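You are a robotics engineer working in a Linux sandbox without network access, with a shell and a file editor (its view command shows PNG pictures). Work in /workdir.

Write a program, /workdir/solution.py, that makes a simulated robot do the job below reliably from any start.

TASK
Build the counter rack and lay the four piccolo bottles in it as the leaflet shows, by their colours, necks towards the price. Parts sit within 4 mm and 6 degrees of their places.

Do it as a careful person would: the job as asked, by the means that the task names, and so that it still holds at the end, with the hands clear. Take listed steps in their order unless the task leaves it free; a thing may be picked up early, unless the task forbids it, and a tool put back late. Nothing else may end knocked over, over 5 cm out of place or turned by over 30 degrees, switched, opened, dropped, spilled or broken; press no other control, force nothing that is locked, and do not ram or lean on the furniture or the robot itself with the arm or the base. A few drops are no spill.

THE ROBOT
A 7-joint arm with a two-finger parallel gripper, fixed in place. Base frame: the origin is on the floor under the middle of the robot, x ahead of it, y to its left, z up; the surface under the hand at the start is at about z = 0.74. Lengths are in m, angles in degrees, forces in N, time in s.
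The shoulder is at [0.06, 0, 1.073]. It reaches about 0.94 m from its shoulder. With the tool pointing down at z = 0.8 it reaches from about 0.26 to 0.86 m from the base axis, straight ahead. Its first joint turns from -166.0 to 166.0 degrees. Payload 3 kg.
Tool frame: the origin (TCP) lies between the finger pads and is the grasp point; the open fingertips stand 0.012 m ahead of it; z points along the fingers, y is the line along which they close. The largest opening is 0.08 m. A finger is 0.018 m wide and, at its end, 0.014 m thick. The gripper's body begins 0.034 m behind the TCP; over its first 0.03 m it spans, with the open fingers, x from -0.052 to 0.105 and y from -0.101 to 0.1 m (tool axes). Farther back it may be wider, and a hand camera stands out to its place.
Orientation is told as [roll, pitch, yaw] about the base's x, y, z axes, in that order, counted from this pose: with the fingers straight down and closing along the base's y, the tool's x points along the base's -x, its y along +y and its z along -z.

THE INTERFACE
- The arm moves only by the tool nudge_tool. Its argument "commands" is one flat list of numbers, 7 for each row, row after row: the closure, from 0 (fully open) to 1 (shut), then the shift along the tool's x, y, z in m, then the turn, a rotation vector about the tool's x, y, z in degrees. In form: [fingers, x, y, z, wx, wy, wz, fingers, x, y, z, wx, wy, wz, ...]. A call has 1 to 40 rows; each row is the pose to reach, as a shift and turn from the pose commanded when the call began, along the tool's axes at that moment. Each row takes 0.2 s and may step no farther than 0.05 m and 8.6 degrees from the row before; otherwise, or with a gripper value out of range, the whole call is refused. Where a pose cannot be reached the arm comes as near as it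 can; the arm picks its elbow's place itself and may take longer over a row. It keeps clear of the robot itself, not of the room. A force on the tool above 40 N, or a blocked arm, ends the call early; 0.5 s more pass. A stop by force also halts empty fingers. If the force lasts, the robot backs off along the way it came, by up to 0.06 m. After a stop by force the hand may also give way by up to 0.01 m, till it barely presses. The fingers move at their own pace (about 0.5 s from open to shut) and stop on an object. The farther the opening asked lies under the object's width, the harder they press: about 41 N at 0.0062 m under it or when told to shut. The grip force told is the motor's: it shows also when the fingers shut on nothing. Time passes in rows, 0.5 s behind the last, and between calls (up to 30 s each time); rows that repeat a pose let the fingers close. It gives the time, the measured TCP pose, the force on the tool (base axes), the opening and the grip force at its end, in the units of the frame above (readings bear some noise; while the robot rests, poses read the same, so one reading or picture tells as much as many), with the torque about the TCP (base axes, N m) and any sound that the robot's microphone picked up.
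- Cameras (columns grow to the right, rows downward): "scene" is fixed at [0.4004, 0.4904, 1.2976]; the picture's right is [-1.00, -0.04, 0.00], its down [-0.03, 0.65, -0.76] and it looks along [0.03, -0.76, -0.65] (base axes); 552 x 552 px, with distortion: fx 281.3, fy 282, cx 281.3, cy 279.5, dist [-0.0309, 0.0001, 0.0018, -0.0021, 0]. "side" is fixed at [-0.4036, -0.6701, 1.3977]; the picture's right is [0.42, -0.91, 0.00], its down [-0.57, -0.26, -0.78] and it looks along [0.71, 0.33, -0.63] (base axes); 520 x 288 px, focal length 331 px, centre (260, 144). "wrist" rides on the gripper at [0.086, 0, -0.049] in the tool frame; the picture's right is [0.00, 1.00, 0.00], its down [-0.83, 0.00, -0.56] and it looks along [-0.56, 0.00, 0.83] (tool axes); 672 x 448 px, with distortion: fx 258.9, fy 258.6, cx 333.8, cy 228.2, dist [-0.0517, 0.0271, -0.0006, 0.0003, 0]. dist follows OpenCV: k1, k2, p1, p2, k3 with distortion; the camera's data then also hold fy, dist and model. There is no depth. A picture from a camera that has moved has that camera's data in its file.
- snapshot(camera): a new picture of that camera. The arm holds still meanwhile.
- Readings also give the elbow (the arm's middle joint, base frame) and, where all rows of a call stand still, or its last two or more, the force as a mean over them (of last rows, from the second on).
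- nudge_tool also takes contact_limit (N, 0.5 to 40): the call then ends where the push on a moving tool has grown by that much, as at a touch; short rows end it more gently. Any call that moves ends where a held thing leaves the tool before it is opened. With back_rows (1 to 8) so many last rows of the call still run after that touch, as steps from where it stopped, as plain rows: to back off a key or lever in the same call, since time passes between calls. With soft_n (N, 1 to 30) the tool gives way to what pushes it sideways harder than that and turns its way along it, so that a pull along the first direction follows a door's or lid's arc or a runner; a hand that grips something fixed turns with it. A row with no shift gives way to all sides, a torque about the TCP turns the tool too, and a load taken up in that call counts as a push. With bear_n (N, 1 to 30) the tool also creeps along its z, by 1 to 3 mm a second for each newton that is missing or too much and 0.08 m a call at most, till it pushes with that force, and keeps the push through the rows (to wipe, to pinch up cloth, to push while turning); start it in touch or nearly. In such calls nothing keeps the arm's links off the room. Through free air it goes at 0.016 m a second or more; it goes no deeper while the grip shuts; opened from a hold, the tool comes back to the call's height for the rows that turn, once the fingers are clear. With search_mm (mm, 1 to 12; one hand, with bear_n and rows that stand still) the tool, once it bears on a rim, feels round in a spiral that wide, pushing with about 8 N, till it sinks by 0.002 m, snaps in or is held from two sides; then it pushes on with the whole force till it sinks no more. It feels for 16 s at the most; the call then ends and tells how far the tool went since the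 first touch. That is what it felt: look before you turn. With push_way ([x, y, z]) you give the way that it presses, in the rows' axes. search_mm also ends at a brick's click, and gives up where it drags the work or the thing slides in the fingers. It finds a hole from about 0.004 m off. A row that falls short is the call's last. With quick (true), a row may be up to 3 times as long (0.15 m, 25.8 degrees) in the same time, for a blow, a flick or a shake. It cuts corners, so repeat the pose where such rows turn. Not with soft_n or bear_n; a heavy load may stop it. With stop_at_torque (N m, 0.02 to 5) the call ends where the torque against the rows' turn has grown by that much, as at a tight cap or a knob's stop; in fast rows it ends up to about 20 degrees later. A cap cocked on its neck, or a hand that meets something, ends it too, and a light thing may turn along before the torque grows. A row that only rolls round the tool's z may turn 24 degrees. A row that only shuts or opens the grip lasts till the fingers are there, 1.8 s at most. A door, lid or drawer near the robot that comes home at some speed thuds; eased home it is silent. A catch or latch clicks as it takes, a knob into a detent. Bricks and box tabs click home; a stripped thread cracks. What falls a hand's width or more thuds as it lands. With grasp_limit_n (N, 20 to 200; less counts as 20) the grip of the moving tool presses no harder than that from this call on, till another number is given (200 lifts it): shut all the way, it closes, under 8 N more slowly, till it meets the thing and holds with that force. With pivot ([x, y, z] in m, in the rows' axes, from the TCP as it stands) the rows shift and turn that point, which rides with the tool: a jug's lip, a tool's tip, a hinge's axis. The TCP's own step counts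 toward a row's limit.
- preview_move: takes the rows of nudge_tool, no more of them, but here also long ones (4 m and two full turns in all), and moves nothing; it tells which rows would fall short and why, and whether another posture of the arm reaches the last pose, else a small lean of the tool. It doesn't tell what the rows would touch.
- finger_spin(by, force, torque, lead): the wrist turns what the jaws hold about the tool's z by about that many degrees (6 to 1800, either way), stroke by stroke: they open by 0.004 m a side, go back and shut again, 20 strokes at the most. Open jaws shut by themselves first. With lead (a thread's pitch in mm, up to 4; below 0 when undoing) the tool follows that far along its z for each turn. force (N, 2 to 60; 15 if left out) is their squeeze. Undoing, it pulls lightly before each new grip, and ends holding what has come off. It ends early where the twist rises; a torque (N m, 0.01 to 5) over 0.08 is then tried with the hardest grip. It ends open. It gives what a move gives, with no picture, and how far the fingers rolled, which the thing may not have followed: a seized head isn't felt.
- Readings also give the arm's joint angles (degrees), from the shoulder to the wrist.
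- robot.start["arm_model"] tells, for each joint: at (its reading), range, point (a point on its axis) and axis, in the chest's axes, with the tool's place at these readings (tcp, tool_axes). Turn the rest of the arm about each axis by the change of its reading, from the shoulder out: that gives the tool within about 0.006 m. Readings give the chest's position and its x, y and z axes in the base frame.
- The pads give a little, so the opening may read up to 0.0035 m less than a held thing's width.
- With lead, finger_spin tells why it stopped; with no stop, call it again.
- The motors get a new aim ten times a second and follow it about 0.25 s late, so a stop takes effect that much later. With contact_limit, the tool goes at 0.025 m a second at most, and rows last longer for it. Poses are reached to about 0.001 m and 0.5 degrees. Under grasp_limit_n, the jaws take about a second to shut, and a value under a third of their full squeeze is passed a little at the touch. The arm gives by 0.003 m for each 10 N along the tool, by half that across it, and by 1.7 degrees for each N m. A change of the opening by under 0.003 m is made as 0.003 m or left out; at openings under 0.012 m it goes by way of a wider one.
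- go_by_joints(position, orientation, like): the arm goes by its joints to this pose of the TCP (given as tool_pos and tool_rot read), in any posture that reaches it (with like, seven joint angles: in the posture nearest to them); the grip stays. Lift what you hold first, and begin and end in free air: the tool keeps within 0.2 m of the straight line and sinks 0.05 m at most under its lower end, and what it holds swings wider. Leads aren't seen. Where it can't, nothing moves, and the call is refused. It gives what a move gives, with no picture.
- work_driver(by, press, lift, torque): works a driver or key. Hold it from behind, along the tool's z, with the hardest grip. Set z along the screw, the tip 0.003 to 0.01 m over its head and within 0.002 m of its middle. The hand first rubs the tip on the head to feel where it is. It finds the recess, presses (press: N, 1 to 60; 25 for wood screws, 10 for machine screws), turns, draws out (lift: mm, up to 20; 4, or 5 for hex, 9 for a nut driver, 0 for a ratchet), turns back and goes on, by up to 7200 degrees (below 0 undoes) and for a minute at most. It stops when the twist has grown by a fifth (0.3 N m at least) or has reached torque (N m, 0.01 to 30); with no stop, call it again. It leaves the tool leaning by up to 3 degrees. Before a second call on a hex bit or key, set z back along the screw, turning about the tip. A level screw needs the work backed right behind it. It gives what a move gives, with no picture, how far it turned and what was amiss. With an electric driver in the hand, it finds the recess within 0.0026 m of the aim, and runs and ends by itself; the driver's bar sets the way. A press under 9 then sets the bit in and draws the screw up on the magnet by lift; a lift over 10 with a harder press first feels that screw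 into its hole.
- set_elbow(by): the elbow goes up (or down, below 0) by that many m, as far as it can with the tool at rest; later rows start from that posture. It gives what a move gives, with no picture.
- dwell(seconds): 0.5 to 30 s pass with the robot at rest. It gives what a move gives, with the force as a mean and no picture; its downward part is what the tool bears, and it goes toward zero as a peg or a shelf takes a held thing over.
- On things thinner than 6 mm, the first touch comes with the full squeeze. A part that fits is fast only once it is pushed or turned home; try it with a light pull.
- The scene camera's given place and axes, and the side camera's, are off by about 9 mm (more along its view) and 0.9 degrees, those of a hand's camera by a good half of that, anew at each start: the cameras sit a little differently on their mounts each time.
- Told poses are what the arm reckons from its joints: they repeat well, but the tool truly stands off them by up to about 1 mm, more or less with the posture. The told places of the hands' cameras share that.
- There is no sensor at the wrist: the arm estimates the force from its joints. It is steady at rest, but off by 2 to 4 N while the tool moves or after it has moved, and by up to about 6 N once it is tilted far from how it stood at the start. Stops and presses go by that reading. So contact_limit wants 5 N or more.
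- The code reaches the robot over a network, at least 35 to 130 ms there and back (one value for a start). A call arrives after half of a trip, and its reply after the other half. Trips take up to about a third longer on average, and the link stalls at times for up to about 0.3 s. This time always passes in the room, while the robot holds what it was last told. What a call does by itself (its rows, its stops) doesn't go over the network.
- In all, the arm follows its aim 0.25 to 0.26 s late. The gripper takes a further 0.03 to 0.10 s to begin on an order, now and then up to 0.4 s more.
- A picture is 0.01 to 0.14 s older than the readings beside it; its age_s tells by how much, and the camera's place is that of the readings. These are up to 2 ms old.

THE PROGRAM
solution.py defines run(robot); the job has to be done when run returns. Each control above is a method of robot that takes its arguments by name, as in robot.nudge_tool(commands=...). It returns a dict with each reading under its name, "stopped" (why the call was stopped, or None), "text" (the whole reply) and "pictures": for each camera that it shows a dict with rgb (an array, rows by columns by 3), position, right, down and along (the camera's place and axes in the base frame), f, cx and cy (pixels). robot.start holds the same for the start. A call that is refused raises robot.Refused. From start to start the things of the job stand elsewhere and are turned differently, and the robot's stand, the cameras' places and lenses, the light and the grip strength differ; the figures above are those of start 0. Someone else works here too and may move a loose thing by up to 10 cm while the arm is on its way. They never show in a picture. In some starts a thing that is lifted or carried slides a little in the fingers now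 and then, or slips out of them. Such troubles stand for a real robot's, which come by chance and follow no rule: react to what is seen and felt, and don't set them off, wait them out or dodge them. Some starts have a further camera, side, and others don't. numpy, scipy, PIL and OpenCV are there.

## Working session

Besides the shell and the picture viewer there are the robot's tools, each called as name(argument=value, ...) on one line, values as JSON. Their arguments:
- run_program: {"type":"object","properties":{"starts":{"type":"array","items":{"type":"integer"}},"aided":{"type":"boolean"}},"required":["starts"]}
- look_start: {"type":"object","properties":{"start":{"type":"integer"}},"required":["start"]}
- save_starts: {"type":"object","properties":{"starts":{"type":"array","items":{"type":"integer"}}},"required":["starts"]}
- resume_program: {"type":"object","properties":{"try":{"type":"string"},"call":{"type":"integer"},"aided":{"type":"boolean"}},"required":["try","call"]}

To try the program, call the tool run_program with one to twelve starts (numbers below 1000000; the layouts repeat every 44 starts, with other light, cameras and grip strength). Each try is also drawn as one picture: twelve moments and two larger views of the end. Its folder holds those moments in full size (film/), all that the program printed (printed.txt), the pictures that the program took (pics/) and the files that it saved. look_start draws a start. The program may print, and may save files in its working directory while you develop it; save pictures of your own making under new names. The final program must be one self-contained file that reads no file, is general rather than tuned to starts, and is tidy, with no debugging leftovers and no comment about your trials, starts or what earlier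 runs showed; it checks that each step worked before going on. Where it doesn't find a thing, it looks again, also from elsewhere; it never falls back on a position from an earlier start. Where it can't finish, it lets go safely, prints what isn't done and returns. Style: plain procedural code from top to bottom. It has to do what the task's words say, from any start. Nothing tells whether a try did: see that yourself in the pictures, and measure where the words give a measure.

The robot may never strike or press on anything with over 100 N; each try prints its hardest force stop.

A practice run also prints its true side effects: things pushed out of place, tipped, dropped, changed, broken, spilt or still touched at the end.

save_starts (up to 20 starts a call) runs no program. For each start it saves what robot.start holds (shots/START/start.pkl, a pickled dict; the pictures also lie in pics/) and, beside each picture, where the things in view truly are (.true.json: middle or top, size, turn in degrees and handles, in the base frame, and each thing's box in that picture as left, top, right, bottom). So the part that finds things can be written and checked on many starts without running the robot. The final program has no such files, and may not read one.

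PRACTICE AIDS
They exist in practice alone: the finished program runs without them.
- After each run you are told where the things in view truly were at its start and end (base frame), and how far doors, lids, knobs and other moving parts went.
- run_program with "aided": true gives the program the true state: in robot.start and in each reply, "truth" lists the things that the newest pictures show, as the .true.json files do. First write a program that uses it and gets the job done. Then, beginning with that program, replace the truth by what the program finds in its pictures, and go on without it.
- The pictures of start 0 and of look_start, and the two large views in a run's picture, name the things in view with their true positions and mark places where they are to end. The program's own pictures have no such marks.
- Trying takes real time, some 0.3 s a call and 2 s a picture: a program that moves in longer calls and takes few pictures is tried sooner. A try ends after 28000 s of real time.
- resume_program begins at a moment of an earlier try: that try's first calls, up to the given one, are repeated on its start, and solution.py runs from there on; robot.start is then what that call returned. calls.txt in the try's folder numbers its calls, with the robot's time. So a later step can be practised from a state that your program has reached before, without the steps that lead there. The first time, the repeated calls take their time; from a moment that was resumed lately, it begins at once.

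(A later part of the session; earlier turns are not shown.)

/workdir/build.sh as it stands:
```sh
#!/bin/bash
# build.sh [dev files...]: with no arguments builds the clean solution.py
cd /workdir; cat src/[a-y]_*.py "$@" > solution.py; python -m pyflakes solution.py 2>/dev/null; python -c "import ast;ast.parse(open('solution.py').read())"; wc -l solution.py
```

```bash
cd /workdir && cat src/e_plan.py src/f_work.py
```

```text
# ---------------------------------------------------------------- choosing a grasp

WIDTH = {"bottle": 0.052, "post": 0.02, "rail": 0.018}
OPENINGS = {"bottle": (0.061, 0.057), "post": (0.036, 0.028), "rail": (0.036, 0.027)}


def squared(part):
    """A part's pose; a round one is turned about its axis till its x is level."""
    if family(part.kind) == "rail":
        return part.pose
    axis, pose = part.pose[:3, 2], part.pose.copy()
    across = unit(np.cross(UP if abs(axis[2]) < 0.98 else level(azimuth(pose[:3, 3])), axis))
    pose[:3, :2] = np.c_[across, np.cross(axis, across)]
    return pose


def grip_on_round(along, spin, side, lean):
    """The hand across a round part: how far along its axis and round it, which way round, and leaning how much."""
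    return make_pose(UP * along, yaw=spin) @ make_pose(roll=90) @ make_pose(yaw=side) @ make_pose(pitch=lean)


def grips(kind):
    """The ways to hold a part, as (cost, pose of the hand in the part's frame)."""
    if family(kind) == "rail":
        height = 0.017 if kind == "low rail" else 0.023
        return [(abs(along) * 40, tool_pose((along, 0, height), side, lean))
                for along, side, lean in product((0, -0.01, 0.01, -0.066, 0.066), (0, 180), (0, -15, 15))]
    if kind == "post":
        leans = (-90, -80, -70, -55, -45, -40, -32, -24, 24, 32, 40, 45, 55, 70, 80, 90)
        return [(0, grip_on_round(-0.017 * np.sign(lean * side), spin, side, lean))
                for spin, side, lean in product(range(0, 360, 15), (-90, 90), leans)]
    ways = product((-0.02, -0.035, -0.008, -0.05), range(-24, 25, 8), (-90, 90), (0, -8, 8), (0, 0.006))
    return [(abs(along + 0.02) * 100 + shallow * 600, backed(grip_on_round(along, spin, side, lean), shallow))
            for along, spin, side, lean, shallow in ways]


def likenesses(kind):
    """The turns that leave a part as it is, as (cost, turn); a bottle's label is best kept up."""
    if family(kind) == "rail":
        return [(0, make_pose(yaw=turn)) for turn in (0, 180)]
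    if kind == "post":
        return [(0, make_pose(roll=flip, yaw=spin)) for flip in (0, 180) for spin in range(0, 360, 15)]
    return [(abs(spin) / 4, make_pose(yaw=spin)) for spin in range(-24, 25, 8)]


def effort(hand, opening, points, floor, brush=0.001):
    """How awkward a pose of the hand is; infinite where it is out of reach or more than brushes the points."""
    place, lean = hand[:3, 3], angle_between(hand[:3, 2], -UP)
    outwards = -hand[:3, 2] @ level(azimuth(place))
    if lean > 70 or outwards > 0.45 or stretch(hand) > 0.713 or apply(hand, hand_corners(opening))[:, 2].min() < floor:
        return np.inf
    room = clearance(hand, opening, points)
    twist = wrap(tool_angles(hand)[2] - azimuth(place) - 47) + 47
    cost = lean / 10 + abs(twist - 10) / 90 + max(abs(twist - 47) - 155, 0) / 10 + max(stretch(hand) - 0.695, 0) * 150
    return cost + max(0.008 - room, 0) * 400 + max(-room, 0) * 3000 if room > -brush else np.inf


def points_near(place, but=None):
    points = points_of([thing for thing in [state.rack] + state.loose if thing is not but])
    if but is not None and but.stray:
        points = np.r_[points, state.holders]
    return points[np.linalg.norm(points - place, axis=1) < 0.22][::3]


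def seatings(number, in_hand, points=None):
    """The ways to seat a held part, cheapest first, as (cost, the part's pose in the plinth's frame)."""
    kind, slot = STEPS[number]
    points = points_near((state.rack.pose @ slot)[:3, 3]) if points is None else points
    options = []
    for cost, turn in likenesses(kind):
        hand = state.rack.pose @ slot @ turn @ np.linalg.inv(in_hand)
        options.append((cost + effort(hand, OPENINGS[family(kind)][0], points, TABLE + 0.03), slot @ turn))
    return sorted((option for option in options if option[0] < np.inf), key=lambda option: option[0])


def grasps(part, brush):
    """The ways to take a part where it lies, cheapest first, as (cost, pose of the hand, opening).

    Every grasp that failed there makes the next one ask for more room and prefer another way.
    """
    pose, points = squared(part), points_near(part.pose[:3, 3], part)
    floor = points_of([part])[:, 2].min() + 0.002
    failed = [hand for hand in state.failed if np.linalg.norm(hand[:3, 3] - pose[:3, 3]) < 0.04]
    options = []
    for cost, grip in grips(part.kind):
        hand = pose @ grip
        rise = max(floor + 0.0005 - apply(hand, hand_corners(0.03))[:, 2].min(), 0)
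        if hand[2, 2] < -0.5 and rise < 0.008:
            hand = shifted(hand, UP * rise)
            cost += sum(1 + 3 * np.allclose(hand, other, atol=0.02) for other in failed)
            options += [(cost + rank + effort(hand, opening, points, floor, brush - 0.0015 * len(failed)), hand, opening)
                        for rank, opening in enumerate(OPENINGS[family(part.kind)])]
    return sorted((option for option in options if option[0] < np.inf), key=lambda option: option[0])


def plans(parts, numbers, brush):
    """The ways to bring one of the parts to one of the places, cheapest first."""
    found = []
    for rank, number in enumerate(numbers):
        seated = SimpleNamespace(kind=STEPS[number][0], pose=state.rack.pose @ STEPS[number][1])
        for part in parts:
            if any(overlaps(seated, other, 0.02) for other in state.loose if other is not part):
                continue
            points, known = points_near(seated.pose[:3, 3], part), {}
            carrying = 2 * rank - 5 * part.stray + 10 * np.linalg.norm(part.pose[:3, 3] - seated.pose[:3, 3])
            for cost, hand, opening in grasps(part, brush)[:160]:
                in_hand = np.linalg.inv(hand) @ squared(part)
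                key = tuple(np.round(in_hand[:3, 2:], 2).flat)
                if key not in known:
                    known[key] = seatings(number, in_hand, points)
                if known[key]:
                    cost += carrying + known[key][0][0]
                    found.append(SimpleNamespace(cost=cost, part=part, number=number, in_hand=in_hand, opening=opening))
    return sorted(found, key=lambda plan: plan.cost)


def drags(bottle):
    """The ways to draw a hemmed-in bottle by its neck to where there is more room, best first."""
    pose, points, own = squared(bottle), points_near(bottle.pose[:3, 3], bottle), points_of([bottle])[::8]
    others, floor, options = KDTree(np.r_[points, [UP * 2]]), own[:, 2].min() + 0.002, []
    body, from_rack = MODELS[bottle.kind].points[::8, 2] < 0, pose[:3, 3] - state.rack.pose[:3, 3]
    for aside, ahead in product((0, -0.03, 0.03, -0.055, 0.055), (0, 0.04, 0.09, 0.13, -0.04)):
        shift = (pose[:3, 0] * aside + pose[:3, 2] * ahead) * [1, 1, 0]
        gaps = np.array([others.query(own + shift * share + 0.006 * UP)[0] for share in np.linspace(0, 1, 7)])
        gain = min(gaps[-1, body].min(), 0.025) - gaps[0, body].min()
        outwards = np.linalg.norm(from_rack + shift) - np.linalg.norm(from_rack)
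        if gain < 0.004 or gaps.min() < min(gaps[0].min() - 0.001, 0.004):
            continue
        for along, spin, side in product((0.052, 0.066), (0, -16, 16), (-90, 90)):
            hand = pose @ grip_on_round(along, spin, side, 0)
            cost = effort(hand, 0.035, points, floor) + effort(shifted(hand, shift), 0.035, points, floor)
            cost += 20 * np.linalg.norm(shift) + 40 * max(outwards, 0) - 500 * gain
            options.append(SimpleNamespace(cost=cost, part=bottle, shift=shift, in_hand=np.linalg.inv(hand) @ pose))
    return sorted((option for option in options if option.cost < np.inf), key=lambda option: option.cost)


def tipped(pose, pivot, way, angle):
    """A pose tipped about a point, towards a level direction."""
    return shifted(stepped(np.eye(4), np.r_[0, 0, 0, np.cross(UP, way) * angle]) @ shifted(pose, -pivot), pivot)


def tippings(rail):
    """The ways to pinch a fallen rail slantwise, draw it back for room and tip it towards its base, cheapest first."""
    own, points = points_of([rail]), points_near(rail.pose[:3, 3], rail)
    section, floor = own[abs(MODELS[rail.kind].points[:, 0]) < 0.012], own[:, 2].min()
    across, others, options = unit(np.cross(UP, rail.pose[:3, 0])), KDTree(np.r_[points, [UP * 2]]), []
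    for way, side, slant, turn, back in product((across, -across), (-90, 90), (20, 12), (53, 48, 43, 38), (0, 0.02, 0.04)):
        if way @ rail.pose[:3, 2] > 0.3 or back and others.query(own - way * back)[0].min() < 0.008:
            continue
        width = np.ptp(section @ way)
        pivot = (rail.pose[:3, 3] + way * np.max((section - rail.pose[:3, 3]) @ way)) * [1, 1, 0] + UP * floor
        tip = pivot - way * width + UP * (section[:, 2].max() - floor - 0.0155)
        hand = tipped(tool_pose(tip + 0.53 * width * way + 0.012 * UP, heading(way) + side), tip, way, -slant)
        end = shifted(tipped(hand, pivot, way, turn), -way * back)
        cost = sum(effort(pose, width + 0.005, points, floor - 0.002) for pose in (hand, end))
        cost += 100 * back - turn - slant / 4
        options.append(SimpleNamespace(cost=cost, part=rail, way=way, turn=turn, back=back, width=width,
                                       pivot=apply(np.linalg.inv(hand), pivot), in_hand=np.linalg.inv(hand) @ rail.pose))
    return sorted((option for option in options if option.cost < np.inf), key=lambda option: option.cost)


# ---------------------------------------------------------------- taking and seating parts

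def holding():
    if state.held and state.reading["grip_width"] < 0.005:
        state.held = None
    return state.held is not None


def measure_hold(view):
    """Updates where the held part sits in the hand, and tells whether the picture bears that out."""
    kind, pose = state.held.kind, view.hand @ state.held.pose
    doubt = (0.003, 0.0015, 0.003, 0.7, 2.5, 0.7)
    sagged = [shifted(pose, -UP * sag) for sag in np.arange(0, 0.035 if kind == "post" else 0.01, 0.006)]
    found = best_fit([view], kind, sagged, doubt, axes=view.hand)
    if merit(found) < -0.2:
        swung = [stepped(view.hand, (along, 0, sag, 0, turn, 0)) @ state.held.pose
                 for along in (0, -0.012, 0.012) for sag in (0, 0.012) for turn in (0, -10, 10, -20, 20, -32, 32)]
        found = max(found, best_fit([view], kind, swung, doubt, axes=view.hand), key=merit)
    if merit(found) > -0.28:
        state.held.pose = np.linalg.inv(view.hand) @ found.pose
    return merit(found) > -0.28


def approach(plan):
    """Brings the hand before a part, following it by eye; returns the grasp, or None if the part is not there."""
    part = plan.part
    for _ in range(4):
        before = backed(squared(part) @ np.linalg.inv(plan.in_hand), 0.075)
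        if is_at(before, 0.03, 15):
            arrived = move(before, contact_limit=14)
        else:
            arrived = travel(before, lowest=1.05, contact_limit=14) if state.setbacks or merit(part) < 0 else travel(before)
        if not arrived:
            state.failed.append(backed(before, -0.075))
            return None
        view = look()
        found = locate(view, part)
        twin = {"low rail": "tall rail", "tall rail": "low rail"}.get(part.kind)
        mistaken = twin and fit([view], twin, found.pose, FINE, screens_for(part)).support > found.support
        if mistaken or shows_other_colour(view, found) or merit(found) < -0.12 - 0.1 * part.stray:
            state.refuted.append(part)
            forget(part)
            return None
        settled = agrees(part.kind, part.pose, found.pose, 0.008, 4)
        if merit(found) > -0.12:
            part.pose = found.pose
        if settled:
            return squared(part) @ np.linalg.inv(plan.in_hand)
    return None


def pick(plan):
    """Takes a part and lifts it clear; tells whether it is in the hand."""
    part, grasp = plan.part, approach(plan)
    if grasp is None:
        return False
    set_fingers(plan.opening)
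    if move(backed(grasp, 0.04), exact=True, contact_limit=14) or not state.reading["stopped"]:
        move(grasp, stride=0.005, contact_limit=12)
    there = is_at(grasp, 0.009, 2.5)
    if there:
        found = best_fit([look()], part.kind, [part.pose], FINE, screens_for(part))
        there = (part.stray or merit(found) > -0.28) and agrees(part.kind, part.pose, found.pose, 0.006, 6)
    if not there or abs(set_fingers(0) - WIDTH[family(part.kind)]) > 0.004:
        state.failed.append(grasp)
        let_go(plan.opening)
        return False
    forget(part)
    state.held = SimpleNamespace(kind=part.kind, pose=np.linalg.inv(state.hand) @ squared(part), home=squared(part))
    move(shifted(state.hand, UP * 0.035), stride=0.01)
    if holding():
        measure_hold(look())
    return holding()


def let_go(opening):
    set_fingers(opening)
    state.held = None
    move(backed(state.hand, 0.075), stride=0.02)
    set_fingers(OPEN)


def line_up(number):
    """Brings the held part just over its place; returns the pose of the hand that will seat it, or None."""
    kind, slot = STEPS[number]
    underside = apply(state.rack.pose @ slot, MODELS[kind].points)[:, 2].min()
    high = max(points_of([state.rack])[:, 2].max() - underside, 0.03) + 0.015
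    rack, options, gap = state.rack.pose, seatings(number, state.held.pose), high
    for _ in range(10):
        if not options:
            return None
        above = shifted(rack @ options[0][1] @ np.linalg.inv(state.held.pose), UP * gap)
        arrived = travel(above) if gap == high else move(above, exact=True, stride=0.02)
        if not holding():
            return None
        if not arrived:
            options = options[1:] + options[:1]
            continue
        view = look()
        measure_hold(view)
        rack = locate_rack(view)
        if rack is None:
            if not find_rack_again() or not holding():
                return None
            rack, options, gap = state.rack.pose, seatings(number, state.held.pose), high
            continue
        seat = rack @ options[0][1] @ np.linalg.inv(state.held.pose)
        if gap < high and is_at(shifted(seat, UP * gap), 0.003, 1.5):
            move(shifted(seat, UP * 0.017), exact=True)
            return seat
        gap = 0.022 if is_at(shifted(seat, UP * gap), 0.012, 6) else gap
    return None


def lower_into(seat):
    """Lowers the held part; if it catches, pushes lightly, then feels for the holes.  Tells whether it went down."""
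    move(shifted(seat, -UP * 0.002), stride=0.003, contact_limit=10)
    for search in {}, {"search_mm": 3}:
        if holding() and state.hand[2, 3] - seat[2, 3] > 0.004 and family(state.held.kind) != "bottle":
            way = [float(value) for value in -state.hand[2, :3]]
            note(state.robot.nudge_tool(commands=rows_for([state.hand] * 10), bear_n=12, push_way=way, **search))
    return state.hand[2, 3] - seat[2, 3] < 0.004


def put_back():
    """Sets the held part down where it was taken from, or else on the spot."""
    home = state.held.home @ np.linalg.inv(state.held.pose)
    opening = OPENINGS[family(state.held.kind)][0]
    if travel(shifted(home, UP * 0.03), exact=True) and holding():
        lower_into(home)
    let_go(opening)


def place(number):
    """Seats the held part, and tells whether it then sits as it should."""
    for _ in range(4):
        seat = line_up(number)
        if seat is None:
            break
        if lower_into(seat) and holding():
            let_go(OPENINGS[family(state.held.kind)][0])
            return check_place(number, [look()])
        if not holding():
            break
        move(shifted(state.hand, UP * 0.03), stride=0.01)
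    if holding():
        put_back()
    return False


def draw_clear(bottles):
    """Draws one of the bottles by its neck away from what it lies against; tells whether there was a way to try."""
    plan = min((option for bottle in bottles for option in drags(bottle)), key=lambda option: option.cost, default=None)
    grasp = approach(plan) if plan else None
    if grasp is None:
        return plan is not None
    set_fingers(0.035)
    if move(grasp, stride=0.005, contact_limit=12) and abs(set_fingers(0) - 0.026) < 0.004:
        raised = shifted(state.hand, 0.008 * UP)
        move(raised, stride=0.004)
        move(shifted(raised, plan.shift), stride=0.005, contact_limit=12)
        plan.part.pose = shifted(plan.part.pose, state.hand[:3, 3] - raised[:3, 3])
        move(shifted(state.hand, -0.008 * UP), stride=0.002, contact_limit=8)
    let_go(0.035)
    return True


def roll_over(rail):
    """Tips a fallen rail about its edge; the grip then eases, and the rear finger carries it over onto its next side."""
    plan = next(iter(tippings(rail)), None)
    grasp = approach(plan) if plan else None
    if grasp is None:
        return
    set_fingers(plan.width + 0.014)
    move(backed(grasp, 0.03), exact=True, contact_limit=14)
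    move(grasp, stride=0.004, contact_limit=10)
    if is_at(grasp, 0.004, 2) and abs(set_fingers(0) - plan.width) < 0.007:
        arc = [shifted(tipped(state.hand, apply(state.hand, plan.pivot), plan.way, plan.turn * share),
                       0.001 * UP - plan.way * plan.back * share) for share in np.linspace(0, 1, 12)]
        note(state.robot.nudge_tool(commands=rows_for(arc), contact_limit=15))
        state.opening = state.reading["grip_width"] + 0.006
        push = [shifted(state.hand, (plan.way + 0.2 * UP) * distance) for distance in np.linspace(0.003, 0.024, 8)]
        note(state.robot.nudge_tool(commands=rows_for(push)))
    else:
        set_fingers(plan.width + 0.014)
    move(shifted(state.hand, UP * 0.06), stride=0.01)
    forget(rail)


def find_everything():
    """Finds the plinth and the loose parts, and tells whether the work can begin."""
    bearings = sorted((45, 0, -45), key=lambda bearing: abs(bearing - azimuth(state.hand[:3, 3]))) + [-22, 22, 70, -70]
    if not any(find_rack(bearings) and calibrate_on_rack() for _ in range(3)):
        return False
    survey()
    posts = [part for part in state.loose if part.kind == "post"]
    state.holders = np.concatenate([state.holders] + [HOLDER + [*post.pose[:2, 3], TABLE] for post in posts])
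    return True


def rearrange(parts):
    """Tries to bring a part that cannot be taken into a better position; tells whether there was a way to try."""
    if parts and family(parts[0].kind) == "rail" and parts[0].pose[2, 2] < 0.8:
        roll_over(parts[0])
        return True
    return draw_clear([part for part in parts if family(part.kind) == "bottle"])


def build():
    """Works through the steps; after a setback it takes stock again and goes on from what it sees."""
    while state.setbacks < 32 and (next_steps() or inspect_rack() and next_steps()):
        numbers = next_steps()
        parts = [part for part in state.loose if part.kind == STEPS[numbers[0]][0]]
        options = plans(parts, numbers, 0.001)
        if not options and not rearrange(parts):
            options = plans(parts, numbers, 0.005)
        if options and pick(options[0]) and place(options[0].number):
            continue
        state.setbacks += 1 if options else 4
        spot = state.hand[:3, 3]
        rise_to(0.95)
        set_fingers(OPEN)
        if np.linalg.norm((spot - state.rack.pose[:3, 3])[:2]) < 0.22 or not options:
            inspect_rack()
        if next_steps():
            survey(spot, aside=(0, 8, -8)[state.setbacks % 3])


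def run(robot):
    state.robot = robot
    state.opening = OPEN                # the opening that the fingers are told to keep
    state.mount = np.zeros(6)           # how far the hand camera is off its told place
    state.rack = None                   # the plinth with all that sits on it
    state.placed = {}                   # kind and pose on the plinth, by the number of the step
    state.held = None                   # the part in the hand, with its pose there
    state.loose = []                    # the parts that are still to be fitted
    state.holders = np.zeros((0, 3))    # points on the holders that the posts come in
    state.refuted = []                  # sightings that a closer look did not bear out
    state.failed = []                   # grasps that did not work
    state.setbacks = 0
    note(robot.start)
    state.lens = np.linalg.inv(state.hand) @ told_pose(robot.start["pictures"]["wrist"])
    update_rack_model()

    try:
        rise_to(1.08)
        if find_everything():
            build()
        else:
            print("The plinth was not found.")
    except robot.Refused as refusal:
        print("A move was refused:", refusal)
        if holding():
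            put_back()
    rise_to(1.05)
    for number, (kind, _) in enumerate(STEPS):
        if number not in state.placed:
            print(f"Not done: step {number + 1}, a {kind}.")
```

```bash
cd /workdir && ./build.sh && grep -n -i "truth\|pickle\|open(\|debug\|DROP" solution.py; tail -5 solution.py; ls runs | tail -5
```

```text
1288 solution.py
            put_back()
    rise_to(1.05)
    for number, (kind, _) in enumerate(STEPS):
        if number not in state.placed:
            print(f"Not done: step {number + 1}, a {kind}.")
037_start54
038_start69
038_start74
038_start75
038_start90
```

run_program(starts=[98,99,100,101,102,103,104,105])

```text
start 98: the program ran to its end; ended at 554 s after 278 calls; force stops 0; side effects: none; picture: runs/039_start98/film.png
truly, at the start (base frame, m): rack plinth middle [0.366, 0.414, 0.767], turned 10.0 degrees; rack post middle [0.635, 0.353, 0.798], turned -45.0 degrees; rack post middle [0.677, 0.311, 0.798], turned -45.0 degrees; rack post middle [0.72, 0.268, 0.798], turned -45.0 degrees; rack post middle [0.763, 0.226, 0.798], turned -45.0 degrees; low cradle rail middle [0.636, 0.225, 0.762], turned -45.0 degrees; tall cradle rail middle [0.572, 0.161, 0.768], turned -45.0 degrees; piccolo bottle middle [0.149, 0.626, 0.775], turned 41.0 degrees; piccolo bottle middle [0.093, 0.578, 0.775], turned 41.0 degrees; piccolo bottle middle [0.204, 0.675, 0.775], turned 41.0 degrees; piccolo bottle middle [0.259, 0.724, 0.775], turned 41.0 degrees; parts board middle [0.176, 0.648, 0.747], turned -49.0 degrees; leaflet middle [0.605, 0.666, 0.873], turned -46.0 degrees
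truly, at the end (base frame, m): rack plinth middle [0.366, 0.414, 0.767], turned 10.0 degrees; rack post middle [0.455, 0.487, 0.807], turned -21.0 degrees; rack post middle [0.474, 0.375, 0.807], turned -1.0 degrees; rack post middle [0.258, 0.453, 0.807], turned -40.0 degrees; rack post middle [0.738, 0.208, 0.759], turned 40.0 degrees; low cradle rail middle [0.636, 0.225, 0.762], turned -45.0 degrees; tall cradle rail middle [0.572, 0.161, 0.768], turned -45.0 degrees; piccolo bottle middle [0.326, 0.411, 0.796], turned 10.0 degrees; piccolo bottle middle [0.404, 0.426, 0.796], turned 10.0 degrees; piccolo bottle middle [0.204, 0.675, 0.775], turned 41.0 degrees; piccolo bottle middle [0.259, 0.724, 0.775], turned 41.0 degrees; parts board middle [0.629, 0.218, 0.754], turned -45.0 degrees; leaflet middle [0.605, 0.666, 0.873], turned -46.0 degrees
Not done: step 5, a post.
Not done: step 7, a low rail.
Not done: step 8, a tall rail.
Not done: step 9, a pink bottle.
Not done: step 10, a green bottle.

start 99: the program ran to its end; ended at 530 s after 354 calls; force stops 0; side effects: none; picture: runs/039_start99/film.png
truly, at the start (base frame, m): rack plinth middle [0.364, 0.344, 0.767], turned -3.0 degrees; rack post middle [0.619, 0.243, 0.798], turned -36.0 degrees; rack post middle [0.668, 0.208, 0.798], turned -36.0 degrees; rack post middle [0.716, 0.172, 0.798], turned -36.0 degrees; rack post middle [0.765, 0.137, 0.798], turned -36.0 degrees; low cradle rail middle [0.611, 0.092, 0.762], turned -42.0 degrees; tall cradle rail middle [0.586, 0.045, 0.768], turned -36.0 degrees; piccolo bottle middle [0.11, 0.577, 0.775], turned 56.0 degrees; piccolo bottle middle [0.068, 0.516, 0.775], turned 56.0 degrees; piccolo bottle middle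 [0.151, 0.638, 0.775], turned 56.0 degrees; piccolo bottle middle [0.193, 0.699, 0.775], turned 56.0 degrees; parts board middle [0.633, 0.109, 0.754], turned -36.0 degrees; leaflet middle [0.629, 0.565, 0.873], turned -43.0 degrees
truly, at the end (base frame, m): rack plinth middle [0.364, 0.344, 0.767], turned -3.0 degrees; rack post middle [0.467, 0.395, 0.807], turned -32.0 degrees; rack post middle [0.46, 0.282, 0.807], turned -13.0 degrees; rack post middle [0.26, 0.293, 0.807], turned 6.0 degrees; rack post middle [0.267, 0.407, 0.807], turned -35.0 degrees; low cradle rail middle [0.367, 0.401, 0.849], turned -3.0 degrees; tall cradle rail middle [0.361, 0.288, 0.855], turned -3.0 degrees; piccolo bottle middle [0.404, 0.345, 0.876], turned -3.0 degrees; piccolo bottle middle [0.404, 0.346, 0.796], turned -3.0 degrees; piccolo bottle middle [0.324, 0.35, 0.876], turned -3.0 degrees; piccolo bottle middle [0.324, 0.35, 0.796], turned -3.0 degrees; leaflet middle [0.629, 0.565, 0.873], turned -43.0 degrees; parts board middle [0.633, 0.109, 0.754], turned -36.0 degrees

start 100: the program ran to its end; ended at 416 s after 304 calls; force stops 0; side effects: none; picture: runs/039_start100/film.png
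truly, at the start (base frame, m): rack plinth middle [0.303, 0.403, 0.767], turned -97.0 degrees; rack post middle [0.58, 0.321, 0.798], turned -55.0 degrees; rack post middle [0.614, 0.272, 0.798], turned -55.0 degrees; rack post middle [0.648, 0.222, 0.798], turned -55.0 degrees; rack post middle [0.683, 0.173, 0.798], turned -55.0 degrees; low cradle rail middle [0.557, 0.195, 0.762], turned -55.0 degrees; tall cradle rail middle [0.484, 0.144, 0.768], turned -55.0 degrees; piccolo bottle middle [0.061, 0.631, 0.775], turned 36.0 degrees; piccolo bottle middle [0.001, 0.588, 0.775], turned 36.0 degrees; piccolo bottle middle [0.122, 0.674, 0.775], turned 36.0 degrees; piccolo bottle middle [0.182, 0.717, 0.775], turned 36.0 degrees; parts board middle [0.091, 0.65, 0.747], turned -54.0 degrees
truly, at the end (base frame, m): rack plinth middle [0.303, 0.403, 0.767], turned -97.0 degrees; rack post middle [0.372, 0.495, 0.807], turned -49.0 degrees; rack post middle [0.259, 0.509, 0.807], turned 16.0 degrees; rack post middle [0.347, 0.297, 0.807], turned -8.0 degrees; rack post middle [0.234, 0.311, 0.807], turned -17.0 degrees; low cradle rail middle [0.359, 0.396, 0.849], turned 83.0 degrees; tall cradle rail middle [0.246, 0.411, 0.855], turned 83.0 degrees; piccolo bottle middle [0.3, 0.363, 0.876], turned -97.0 degrees; piccolo bottle middle [0.312, 0.443, 0.876], turned -97.0 degrees; piccolo bottle middle [0.301, 0.363, 0.796], turned -97.0 degrees; piccolo bottle middle [0.311, 0.442, 0.796], turned -97.0 degrees; parts board middle [0.549, 0.19, 0.754], turned -55.0 degrees; leaflet middle [0.474, 0.728, 0.873], turned -46.0 degrees

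start 101: the program ran to its end; ended at 448 s after 317 calls; force stops 0; side effects: none; picture: runs/039_start101/film.png
truly, at the start (base frame, m): rack plinth middle [0.369, 0.439, 0.767], turned 141.0 degrees; rack post middle [0.6, 0.342, 0.798], turned -48.0 degrees; rack post middle [0.64, 0.297, 0.798], turned -48.0 degrees; rack post middle [0.68, 0.253, 0.798], turned -48.0 degrees; rack post middle [0.72, 0.208, 0.798], turned -48.0 degrees; low cradle rail middle [0.593, 0.215, 0.762], turned -48.0 degrees; tall cradle rail middle [0.526, 0.155, 0.768], turned -48.0 degrees; piccolo bottle middle [0.141, 0.647, 0.775], turned 44.0 degrees; piccolo bottle middle [0.088, 0.596, 0.775], turned 44.0 degrees; piccolo bottle middle [0.195, 0.698, 0.775], turned 44.0 degrees; piccolo bottle middle [0.248, 0.749, 0.775], turned 44.0 degrees
truly, at the end (base frame, m): rack plinth middle [0.369, 0.439, 0.767], turned 141.0 degrees; rack post middle [0.483, 0.42, 0.807], turned -14.0 degrees; rack post middle [0.328, 0.546, 0.807], turned -9.0 degrees; rack post middle [0.411, 0.332, 0.807], turned 26.0 degrees; rack post middle [0.256, 0.457, 0.807], turned 31.0 degrees; low cradle rail middle [0.334, 0.395, 0.849], turned 141.0 degrees; tall cradle rail middle [0.405, 0.483, 0.855], turned 141.0 degrees; piccolo bottle middle [0.398, 0.411, 0.796], turned 141.0 degrees; piccolo bottle middle [0.336, 0.461, 0.796], turned 141.0 degrees; piccolo bottle middle [0.399, 0.412, 0.876], turned 141.0 degrees; piccolo bottle middle [0.336, 0.461, 0.876], turned 141.0 degrees; leaflet middle [0.652, 0.595, 0.873], turned -48.0 degrees; parts board middle [0.586, 0.208, 0.754], turned -48.0 degrees

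start 102: the program ran to its end; ended at 523 s after 350 calls; force stops 0; side effects: none; picture: runs/039_start102/film.png
truly, at the start (base frame, m): rack plinth middle [0.448, 0.37, 0.767], turned -12.0 degrees; rack post middle [0.698, 0.292, 0.798], turned -44.0 degrees; rack post middle [0.741, 0.25, 0.798], turned -44.0 degrees; rack post middle [0.784, 0.208, 0.798], turned -44.0 degrees; rack post middle [0.827, 0.166, 0.798], turned -44.0 degrees; low cradle rail middle [0.699, 0.165, 0.762], turned -44.0 degrees; tall cradle rail middle [0.612, 0.115, 0.768], turned -76.0 degrees; piccolo bottle middle [0.147, 0.605, 0.775], turned 53.0 degrees; piccolo bottle middle [0.103, 0.545, 0.775], turned 53.0 degrees; piccolo bottle middle [0.192, 0.664, 0.775], turned 53.0 degrees; piccolo bottle middle [0.236, 0.723, 0.775], turned 53.0 degrees; leaflet middle [0.605, 0.653, 0.873], turned -45.0 degrees; parts board middle [0.692, 0.157, 0.754], turned -44.0 degrees
truly, at the end (base frame, m): rack plinth middle [0.449, 0.37, 0.767], turned -12.0 degrees; rack post middle [0.558, 0.404, 0.807], turned -51.0 degrees; rack post middle [0.363, 0.446, 0.807], turned -61.0 degrees; rack post middle [0.534, 0.293, 0.807], turned -12.0 degrees; rack post middle [0.339, 0.335, 0.807], turned -10.0 degrees; low cradle rail middle [0.461, 0.425, 0.849], turned -12.0 degrees; tall cradle rail middle [0.436, 0.314, 0.855], turned 167.0 degrees; piccolo bottle middle [0.489, 0.365, 0.876], turned -12.0 degrees; piccolo bottle middle [0.488, 0.364, 0.796], turned -12.0 degrees; piccolo bottle middle [0.41, 0.381, 0.876], turned -12.0 degrees; piccolo bottle middle [0.41, 0.381, 0.796], turned -12.0 degrees; leaflet middle [0.605, 0.653, 0.873], turned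 -45.0 degrees; parts board middle [0.692, 0.157, 0.754], turned -44.0 degrees

start 103: the program ran to its end; ended at 445 s after 308 calls; force stops 0; side effects: none; picture: runs/039_start103/film.png
truly, at the start (base frame, m): rack plinth middle [0.374, 0.396, 0.767], turned 125.0 degrees; rack post middle [0.614, 0.265, 0.798], turned -50.0 degrees; rack post middle [0.653, 0.219, 0.798], turned -50.0 degrees; rack post middle [0.692, 0.173, 0.798], turned -50.0 degrees; rack post middle [0.731, 0.128, 0.798], turned -50.0 degrees; low cradle rail middle [0.604, 0.138, 0.762], turned -50.0 degrees; tall cradle rail middle [0.535, 0.08, 0.768], turned -50.0 degrees; piccolo bottle middle [0.11, 0.574, 0.775], turned 53.0 degrees; piccolo bottle middle [0.066, 0.514, 0.775], turned 53.0 degrees; piccolo bottle middle [0.154, 0.633, 0.775], turned 53.0 degrees; piccolo bottle middle [0.198, 0.693, 0.775], turned 53.0 degrees; parts board middle [0.596, 0.132, 0.754], turned -50.0 degrees; leaflet middle [0.641, 0.579, 0.873], turned -34.0 degrees
truly, at the end (base frame, m): rack plinth middle [0.374, 0.396, 0.767], turned 125.0 degrees; rack post middle [0.362, 0.51, 0.807], turned 6.0 degrees; rack post middle [0.478, 0.347, 0.807], turned -34.0 degrees; rack post middle [0.27, 0.445, 0.807], turned 61.0 degrees; rack post middle [0.385, 0.282, 0.807], turned 19.0 degrees; low cradle rail middle [0.328, 0.364, 0.849], turned 125.0 degrees; tall cradle rail middle [0.421, 0.429, 0.855], turned 125.0 degrees; piccolo bottle middle [0.349, 0.427, 0.876], turned 125.0 degrees; piccolo bottle middle [0.394, 0.361, 0.876], turned 125.0 degrees; piccolo bottle middle [0.348, 0.427, 0.796], turned 125.0 degrees; piccolo bottle middle [0.395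, 0.362, 0.796], turned 125.0 degrees; leaflet middle [0.641, 0.579, 0.873], turned -34.0 degrees; parts board middle [0.596, 0.132, 0.754], turned -50.0 degrees

start 104: the program ran to its end; ended at 477 s after 303 calls; force stops 0; side effects: none; picture: runs/039_start104/film.png
truly, at the start (base frame, m): rack plinth middle [0.415, 0.39, 0.767], turned -161.0 degrees; rack post middle [0.655, 0.271, 0.798], turned -38.0 degrees; rack post middle [0.703, 0.234, 0.798], turned -38.0 degrees; rack post middle [0.751, 0.198, 0.798], turned -38.0 degrees; rack post middle [0.798, 0.161, 0.798], turned -38.0 degrees; low cradle rail middle [0.672, 0.145, 0.762], turned -38.0 degrees; tall cradle rail middle [0.617, 0.073, 0.768], turned -38.0 degrees; piccolo bottle middle [0.141, 0.613, 0.775], turned 37.0 degrees; piccolo bottle middle [0.082, 0.568, 0.775], turned 37.0 degrees; piccolo bottle middle [0.2, 0.657, 0.775], turned 37.0 degrees; piccolo bottle middle [0.259, 0.702, 0.775], turned 37.0 degrees; parts board middle [0.17, 0.633, 0.747], turned -53.0 degrees
truly, at the end (base frame, m): rack plinth middle [0.415, 0.39, 0.767], turned -161.0 degrees; rack post middle [0.49, 0.477, 0.807], turned 3.0 degrees; rack post middle [0.528, 0.369, 0.807], turned -8.0 degrees; rack post middle [0.301, 0.411, 0.807], turned 10.0 degrees; rack post middle [0.34, 0.303, 0.807], turned -44.0 degrees; low cradle rail middle [0.434, 0.336, 0.849], turned 19.0 degrees; tall cradle rail middle [0.396, 0.444, 0.855], turned 19.0 degrees; piccolo bottle middle [0.453, 0.401, 0.796], turned -161.0 degrees; piccolo bottle middle [0.379, 0.372, 0.796], turned -161.0 degrees; piccolo bottle middle [0.454, 0.4, 0.876], turned -161.0 degrees; piccolo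 bottle middle [0.378, 0.374, 0.876], turned -161.0 degrees; leaflet middle [0.599, 0.682, 0.873], turned -35.0 degrees; parts board middle [0.668, 0.133, 0.754], turned -39.0 degrees

start 105: the program ran to its end; ended at 409 s after 303 calls; force stops 0; side effects: none; picture: runs/039_start105/film.png
truly, at the start (base frame, m): rack plinth middle [0.319, 0.401, 0.767], turned -15.0 degrees; rack post middle [0.589, 0.31, 0.798], turned -50.0 degrees; rack post middle [0.627, 0.264, 0.798], turned -50.0 degrees; rack post middle [0.666, 0.218, 0.798], turned -50.0 degrees; rack post middle [0.704, 0.172, 0.798], turned -50.0 degrees; low cradle rail middle [0.577, 0.184, 0.762], turned -50.0 degrees; tall cradle rail middle [0.508, 0.126, 0.768], turned -50.0 degrees; piccolo bottle middle [0.054, 0.638, 0.775], turned 48.0 degrees; piccolo bottle middle [0.004, 0.583, 0.775], turned 48.0 degrees; piccolo bottle middle [0.103, 0.693, 0.775], turned 48.0 degrees; piccolo bottle middle [0.153, 0.747, 0.775], turned 48.0 degrees; parts board middle [0.57, 0.177, 0.754], turned -50.0 degrees
truly, at the end (base frame, m): rack plinth middle [0.319, 0.401, 0.767], turned -15.0 degrees; rack post middle [0.431, 0.429, 0.807], turned -51.0 degrees; rack post middle [0.401, 0.319, 0.807], turned 1.0 degrees; rack post middle [0.238, 0.482, 0.807], turned 79.0 degrees; rack post middle [0.208, 0.372, 0.807], turned -5.0 degrees; low cradle rail middle [0.334, 0.456, 0.849], turned -15.0 degrees; tall cradle rail middle [0.305, 0.345, 0.855], turned -15.0 degrees; piccolo bottle middle [0.282, 0.416, 0.796], turned -15.0 degrees; piccolo bottle middle [0.359, 0.394, 0.796], turned -15.0 degrees; piccolo bottle middle [0.282, 0.415, 0.876], turned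 -15.0 degrees; piccolo bottle middle [0.359, 0.393, 0.876], turned -15.0 degrees; leaflet middle [0.508, 0.7, 0.873], turned -37.0 degrees; parts board middle [0.57, 0.177, 0.754], turned -50.0 degrees
```

View /workdir/runs/039_start98/film.png

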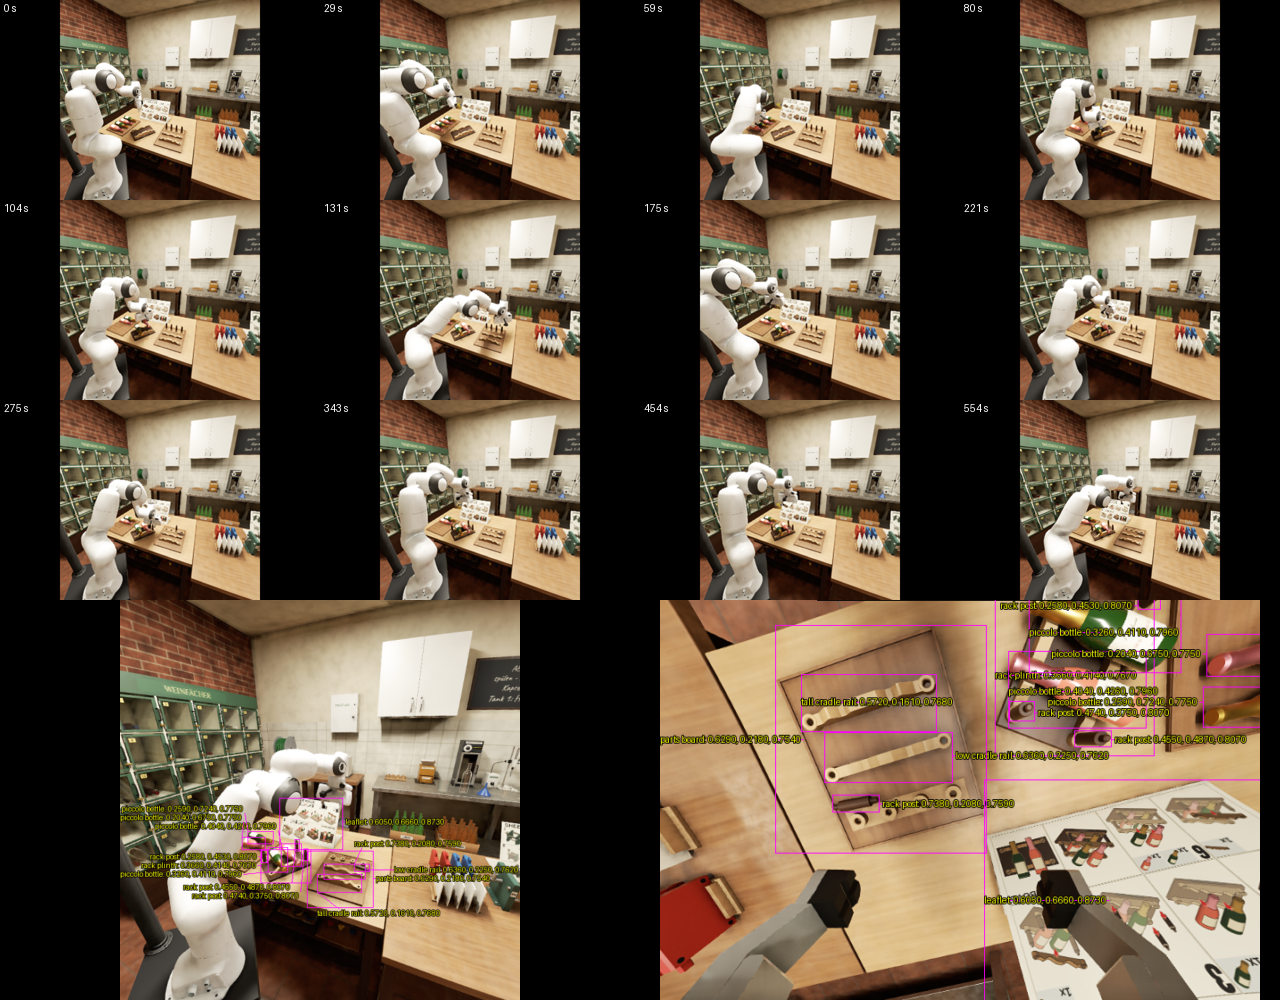

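```bash
cd /workdir && ls runs/039_start98 runs/039_start98/pics | head -100; sed -n 150,280p runs/039_start98/calls.txt | cut -c1-170
```

```text
runs/039_start98:
calls.txt
film
film.png
pics
printed.txt
solution.py

runs/039_start98/pics:
000_scene.json
000_scene.png
000_side.json
000_side.png
000_wrist.json
000_wrist.png
003_wrist.json
003_wrist.png
006_wrist.json
006_wrist.png
008_wrist.json
008_wrist.png
011_wrist.json
011_wrist.png
015_wrist.json
015_wrist.png
019_wrist.json
019_wrist.png
022_wrist.json
022_wrist.png
025_wrist.json
025_wrist.png
029_wrist.json
029_wrist.png
036_wrist.json
036_wrist.png
040_wrist.json
040_wrist.png
045_wrist.json
045_wrist.png
048_wrist.json
048_wrist.png
058_wrist.json
058_wrist.png
063_wrist.json
063_wrist.png
070_wrist.json
070_wrist.png
074_wrist.json
074_wrist.png
079_wrist.json
079_wrist.png
082_wrist.json
082_wrist.png
092_wrist.json
092_wrist.png
097_wrist.json
097_wrist.png
104_wrist.json
104_wrist.png
108_wrist.json
108_wrist.png
116_wrist.json
116_wrist.png
118_wrist.json
118_wrist.png
120_wrist.json
120_wrist.png
124_wrist.json
124_wrist.png
127_wrist.json
127_wrist.png
131_wrist.json
131_wrist.png
138_wrist.json
138_wrist.png
141_wrist.json
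141_wrist.png
146_wrist.json
146_wrist.png
149_wrist.json
149_wrist.png
158_wrist.json
158_wrist.png
163_wrist.json
163_wrist.png
169_wrist.json
169_wrist.png
172_wrist.json
172_wrist.png
177_wrist.json
177_wrist.png
181_wrist.json
181_wrist.png
190_wrist.json
190_wrist.png
195_wrist.json
195_wrist.png
201_wrist.json
201_wrist.png
204_wrist.json
150 267.7 s nudge_tool
151 267.8 s snapshot
152 269.2 s nudge_tool
153 270.2 s nudge_tool
154 271.2 s nudge_tool
155 273.4 s nudge_tool
156 275.2 s nudge_tool
157 276.8 s nudge_tool
158 278.2 s nudge_tool
159 278.3 s snapshot
160 280.7 s nudge_tool
161 283.0 s nudge_tool
162 290.2 s nudge_tool
163 290.3 s snapshot
164 291.8 s nudge_tool
165 294.0 s nudge_tool
166 295.0 s nudge_tool
167 296.1 s nudge_tool
168 298.7 s nudge_tool
169 298.8 s snapshot
170 300.3 s nudge_tool
171 301.9 s nudge_tool
172 302.0 s snapshot
173 303.3 s nudge_tool
174 306.8 s nudge_tool
175 307.8 s nudge_tool
176 307.9 s snapshot
177 310.0 s nudge_tool
178 311.0 s nudge_tool
179 312.0 s nudge_tool
180 312.1 s snapshot
181 313.5 s nudge_tool
182 315.7 s nudge_tool
183 317.5 s nudge_tool
184 319.1 s nudge_tool
185 320.5 s nudge_tool
186 320.6 s snapshot
187 322.4 s nudge_tool
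188 323.6 s nudge_tool
189 324.6 s nudge_tool
190 326.7 s nudge_tool
191 326.8 s snapshot
192 328.5 s nudge_tool
193 328.6 s snapshot
194 333.5 s nudge_tool
195 335.3 s nudge_tool
196 335.4 s snapshot
197 338.8 s nudge_tool
198 338.9 s snapshot
199 343.0 s nudge_tool
200 343.1 s snapshot
201 375.3 s nudge_tool
202 375.4 s snapshot
203 388.4 s nudge_tool
204 388.5 s snapshot
205 394.0 s nudge_tool
206 397.2 s nudge_tool
207 397.3 s snapshot
208 398.9 s nudge_tool
209 399.1 s snapshot
210 402.7 s nudge_tool
211 405.3 s nudge_tool
212 405.4 s snapshot
213 407.7 s nudge_tool
214 407.8 s snapshot
215 410.8 s nudge_tool
216 410.9 s snapshot
217 427.8 s nudge_tool
218 430.6 s nudge_tool
219 430.7 s snapshot
220 438.5 s nudge_tool
221 438.6 s snapshot
222 445.5 s nudge_tool
223 448.3 s nudge_tool
224 448.4 s snapshot
225 450.0 s nudge_tool
226 450.1 s snapshot
227 453.9 s nudge_tool
228 456.1 s nudge_tool
229 456.2 s snapshot
230 458.7 s nudge_tool
231 458.8 s snapshot
232 461.9 s nudge_tool
233 462.0 s snapshot
234 478.4 s nudge_tool
235 481.2 s nudge_tool
236 481.3 s snapshot
237 488.6 s nudge_tool
238 488.7 s snapshot
239 493.1 s nudge_tool
240 495.5 s nudge_tool
241 495.6 s snapshot
242 497.3 s nudge_tool
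243 497.4 s snapshot
244 501.2 s nudge_tool
245 503.7 s nudge_tool
246 503.8 s snapshot
247 505.5 s nudge_tool
248 508.9 s nudge_tool
249 508.9 s snapshot
250 510.6 s nudge_tool
251 510.7 s snapshot
252 514.5 s nudge_tool
253 516.4 s nudge_tool
254 516.5 s snapshot
255 518.0 s nudge_tool
256 520.6 s nudge_tool
257 520.7 s snapshot
258 523.1 s nudge_tool
259 523.2 s snapshot
260 526.9 s nudge_tool
261 528.7 s nudge_tool
262 528.8 s snapshot
263 530.2 s nudge_tool
264 533.0 s nudge_tool
265 533.1 s snapshot
266 534.7 s nudge_tool
267 534.8 s snapshot
268 538.4 s nudge_tool
269 541.0 s nudge_tool
270 541.1 s snapshot
271 543.3 s nudge_tool
272 546.1 s nudge_tool
273 546.2 s snapshot
274 547.8 s nudge_tool
275 547.9 s snapshot
276 552.0 s nudge_tool
277 554.0 s nudge_tool
278 554.1 s snapshot
```

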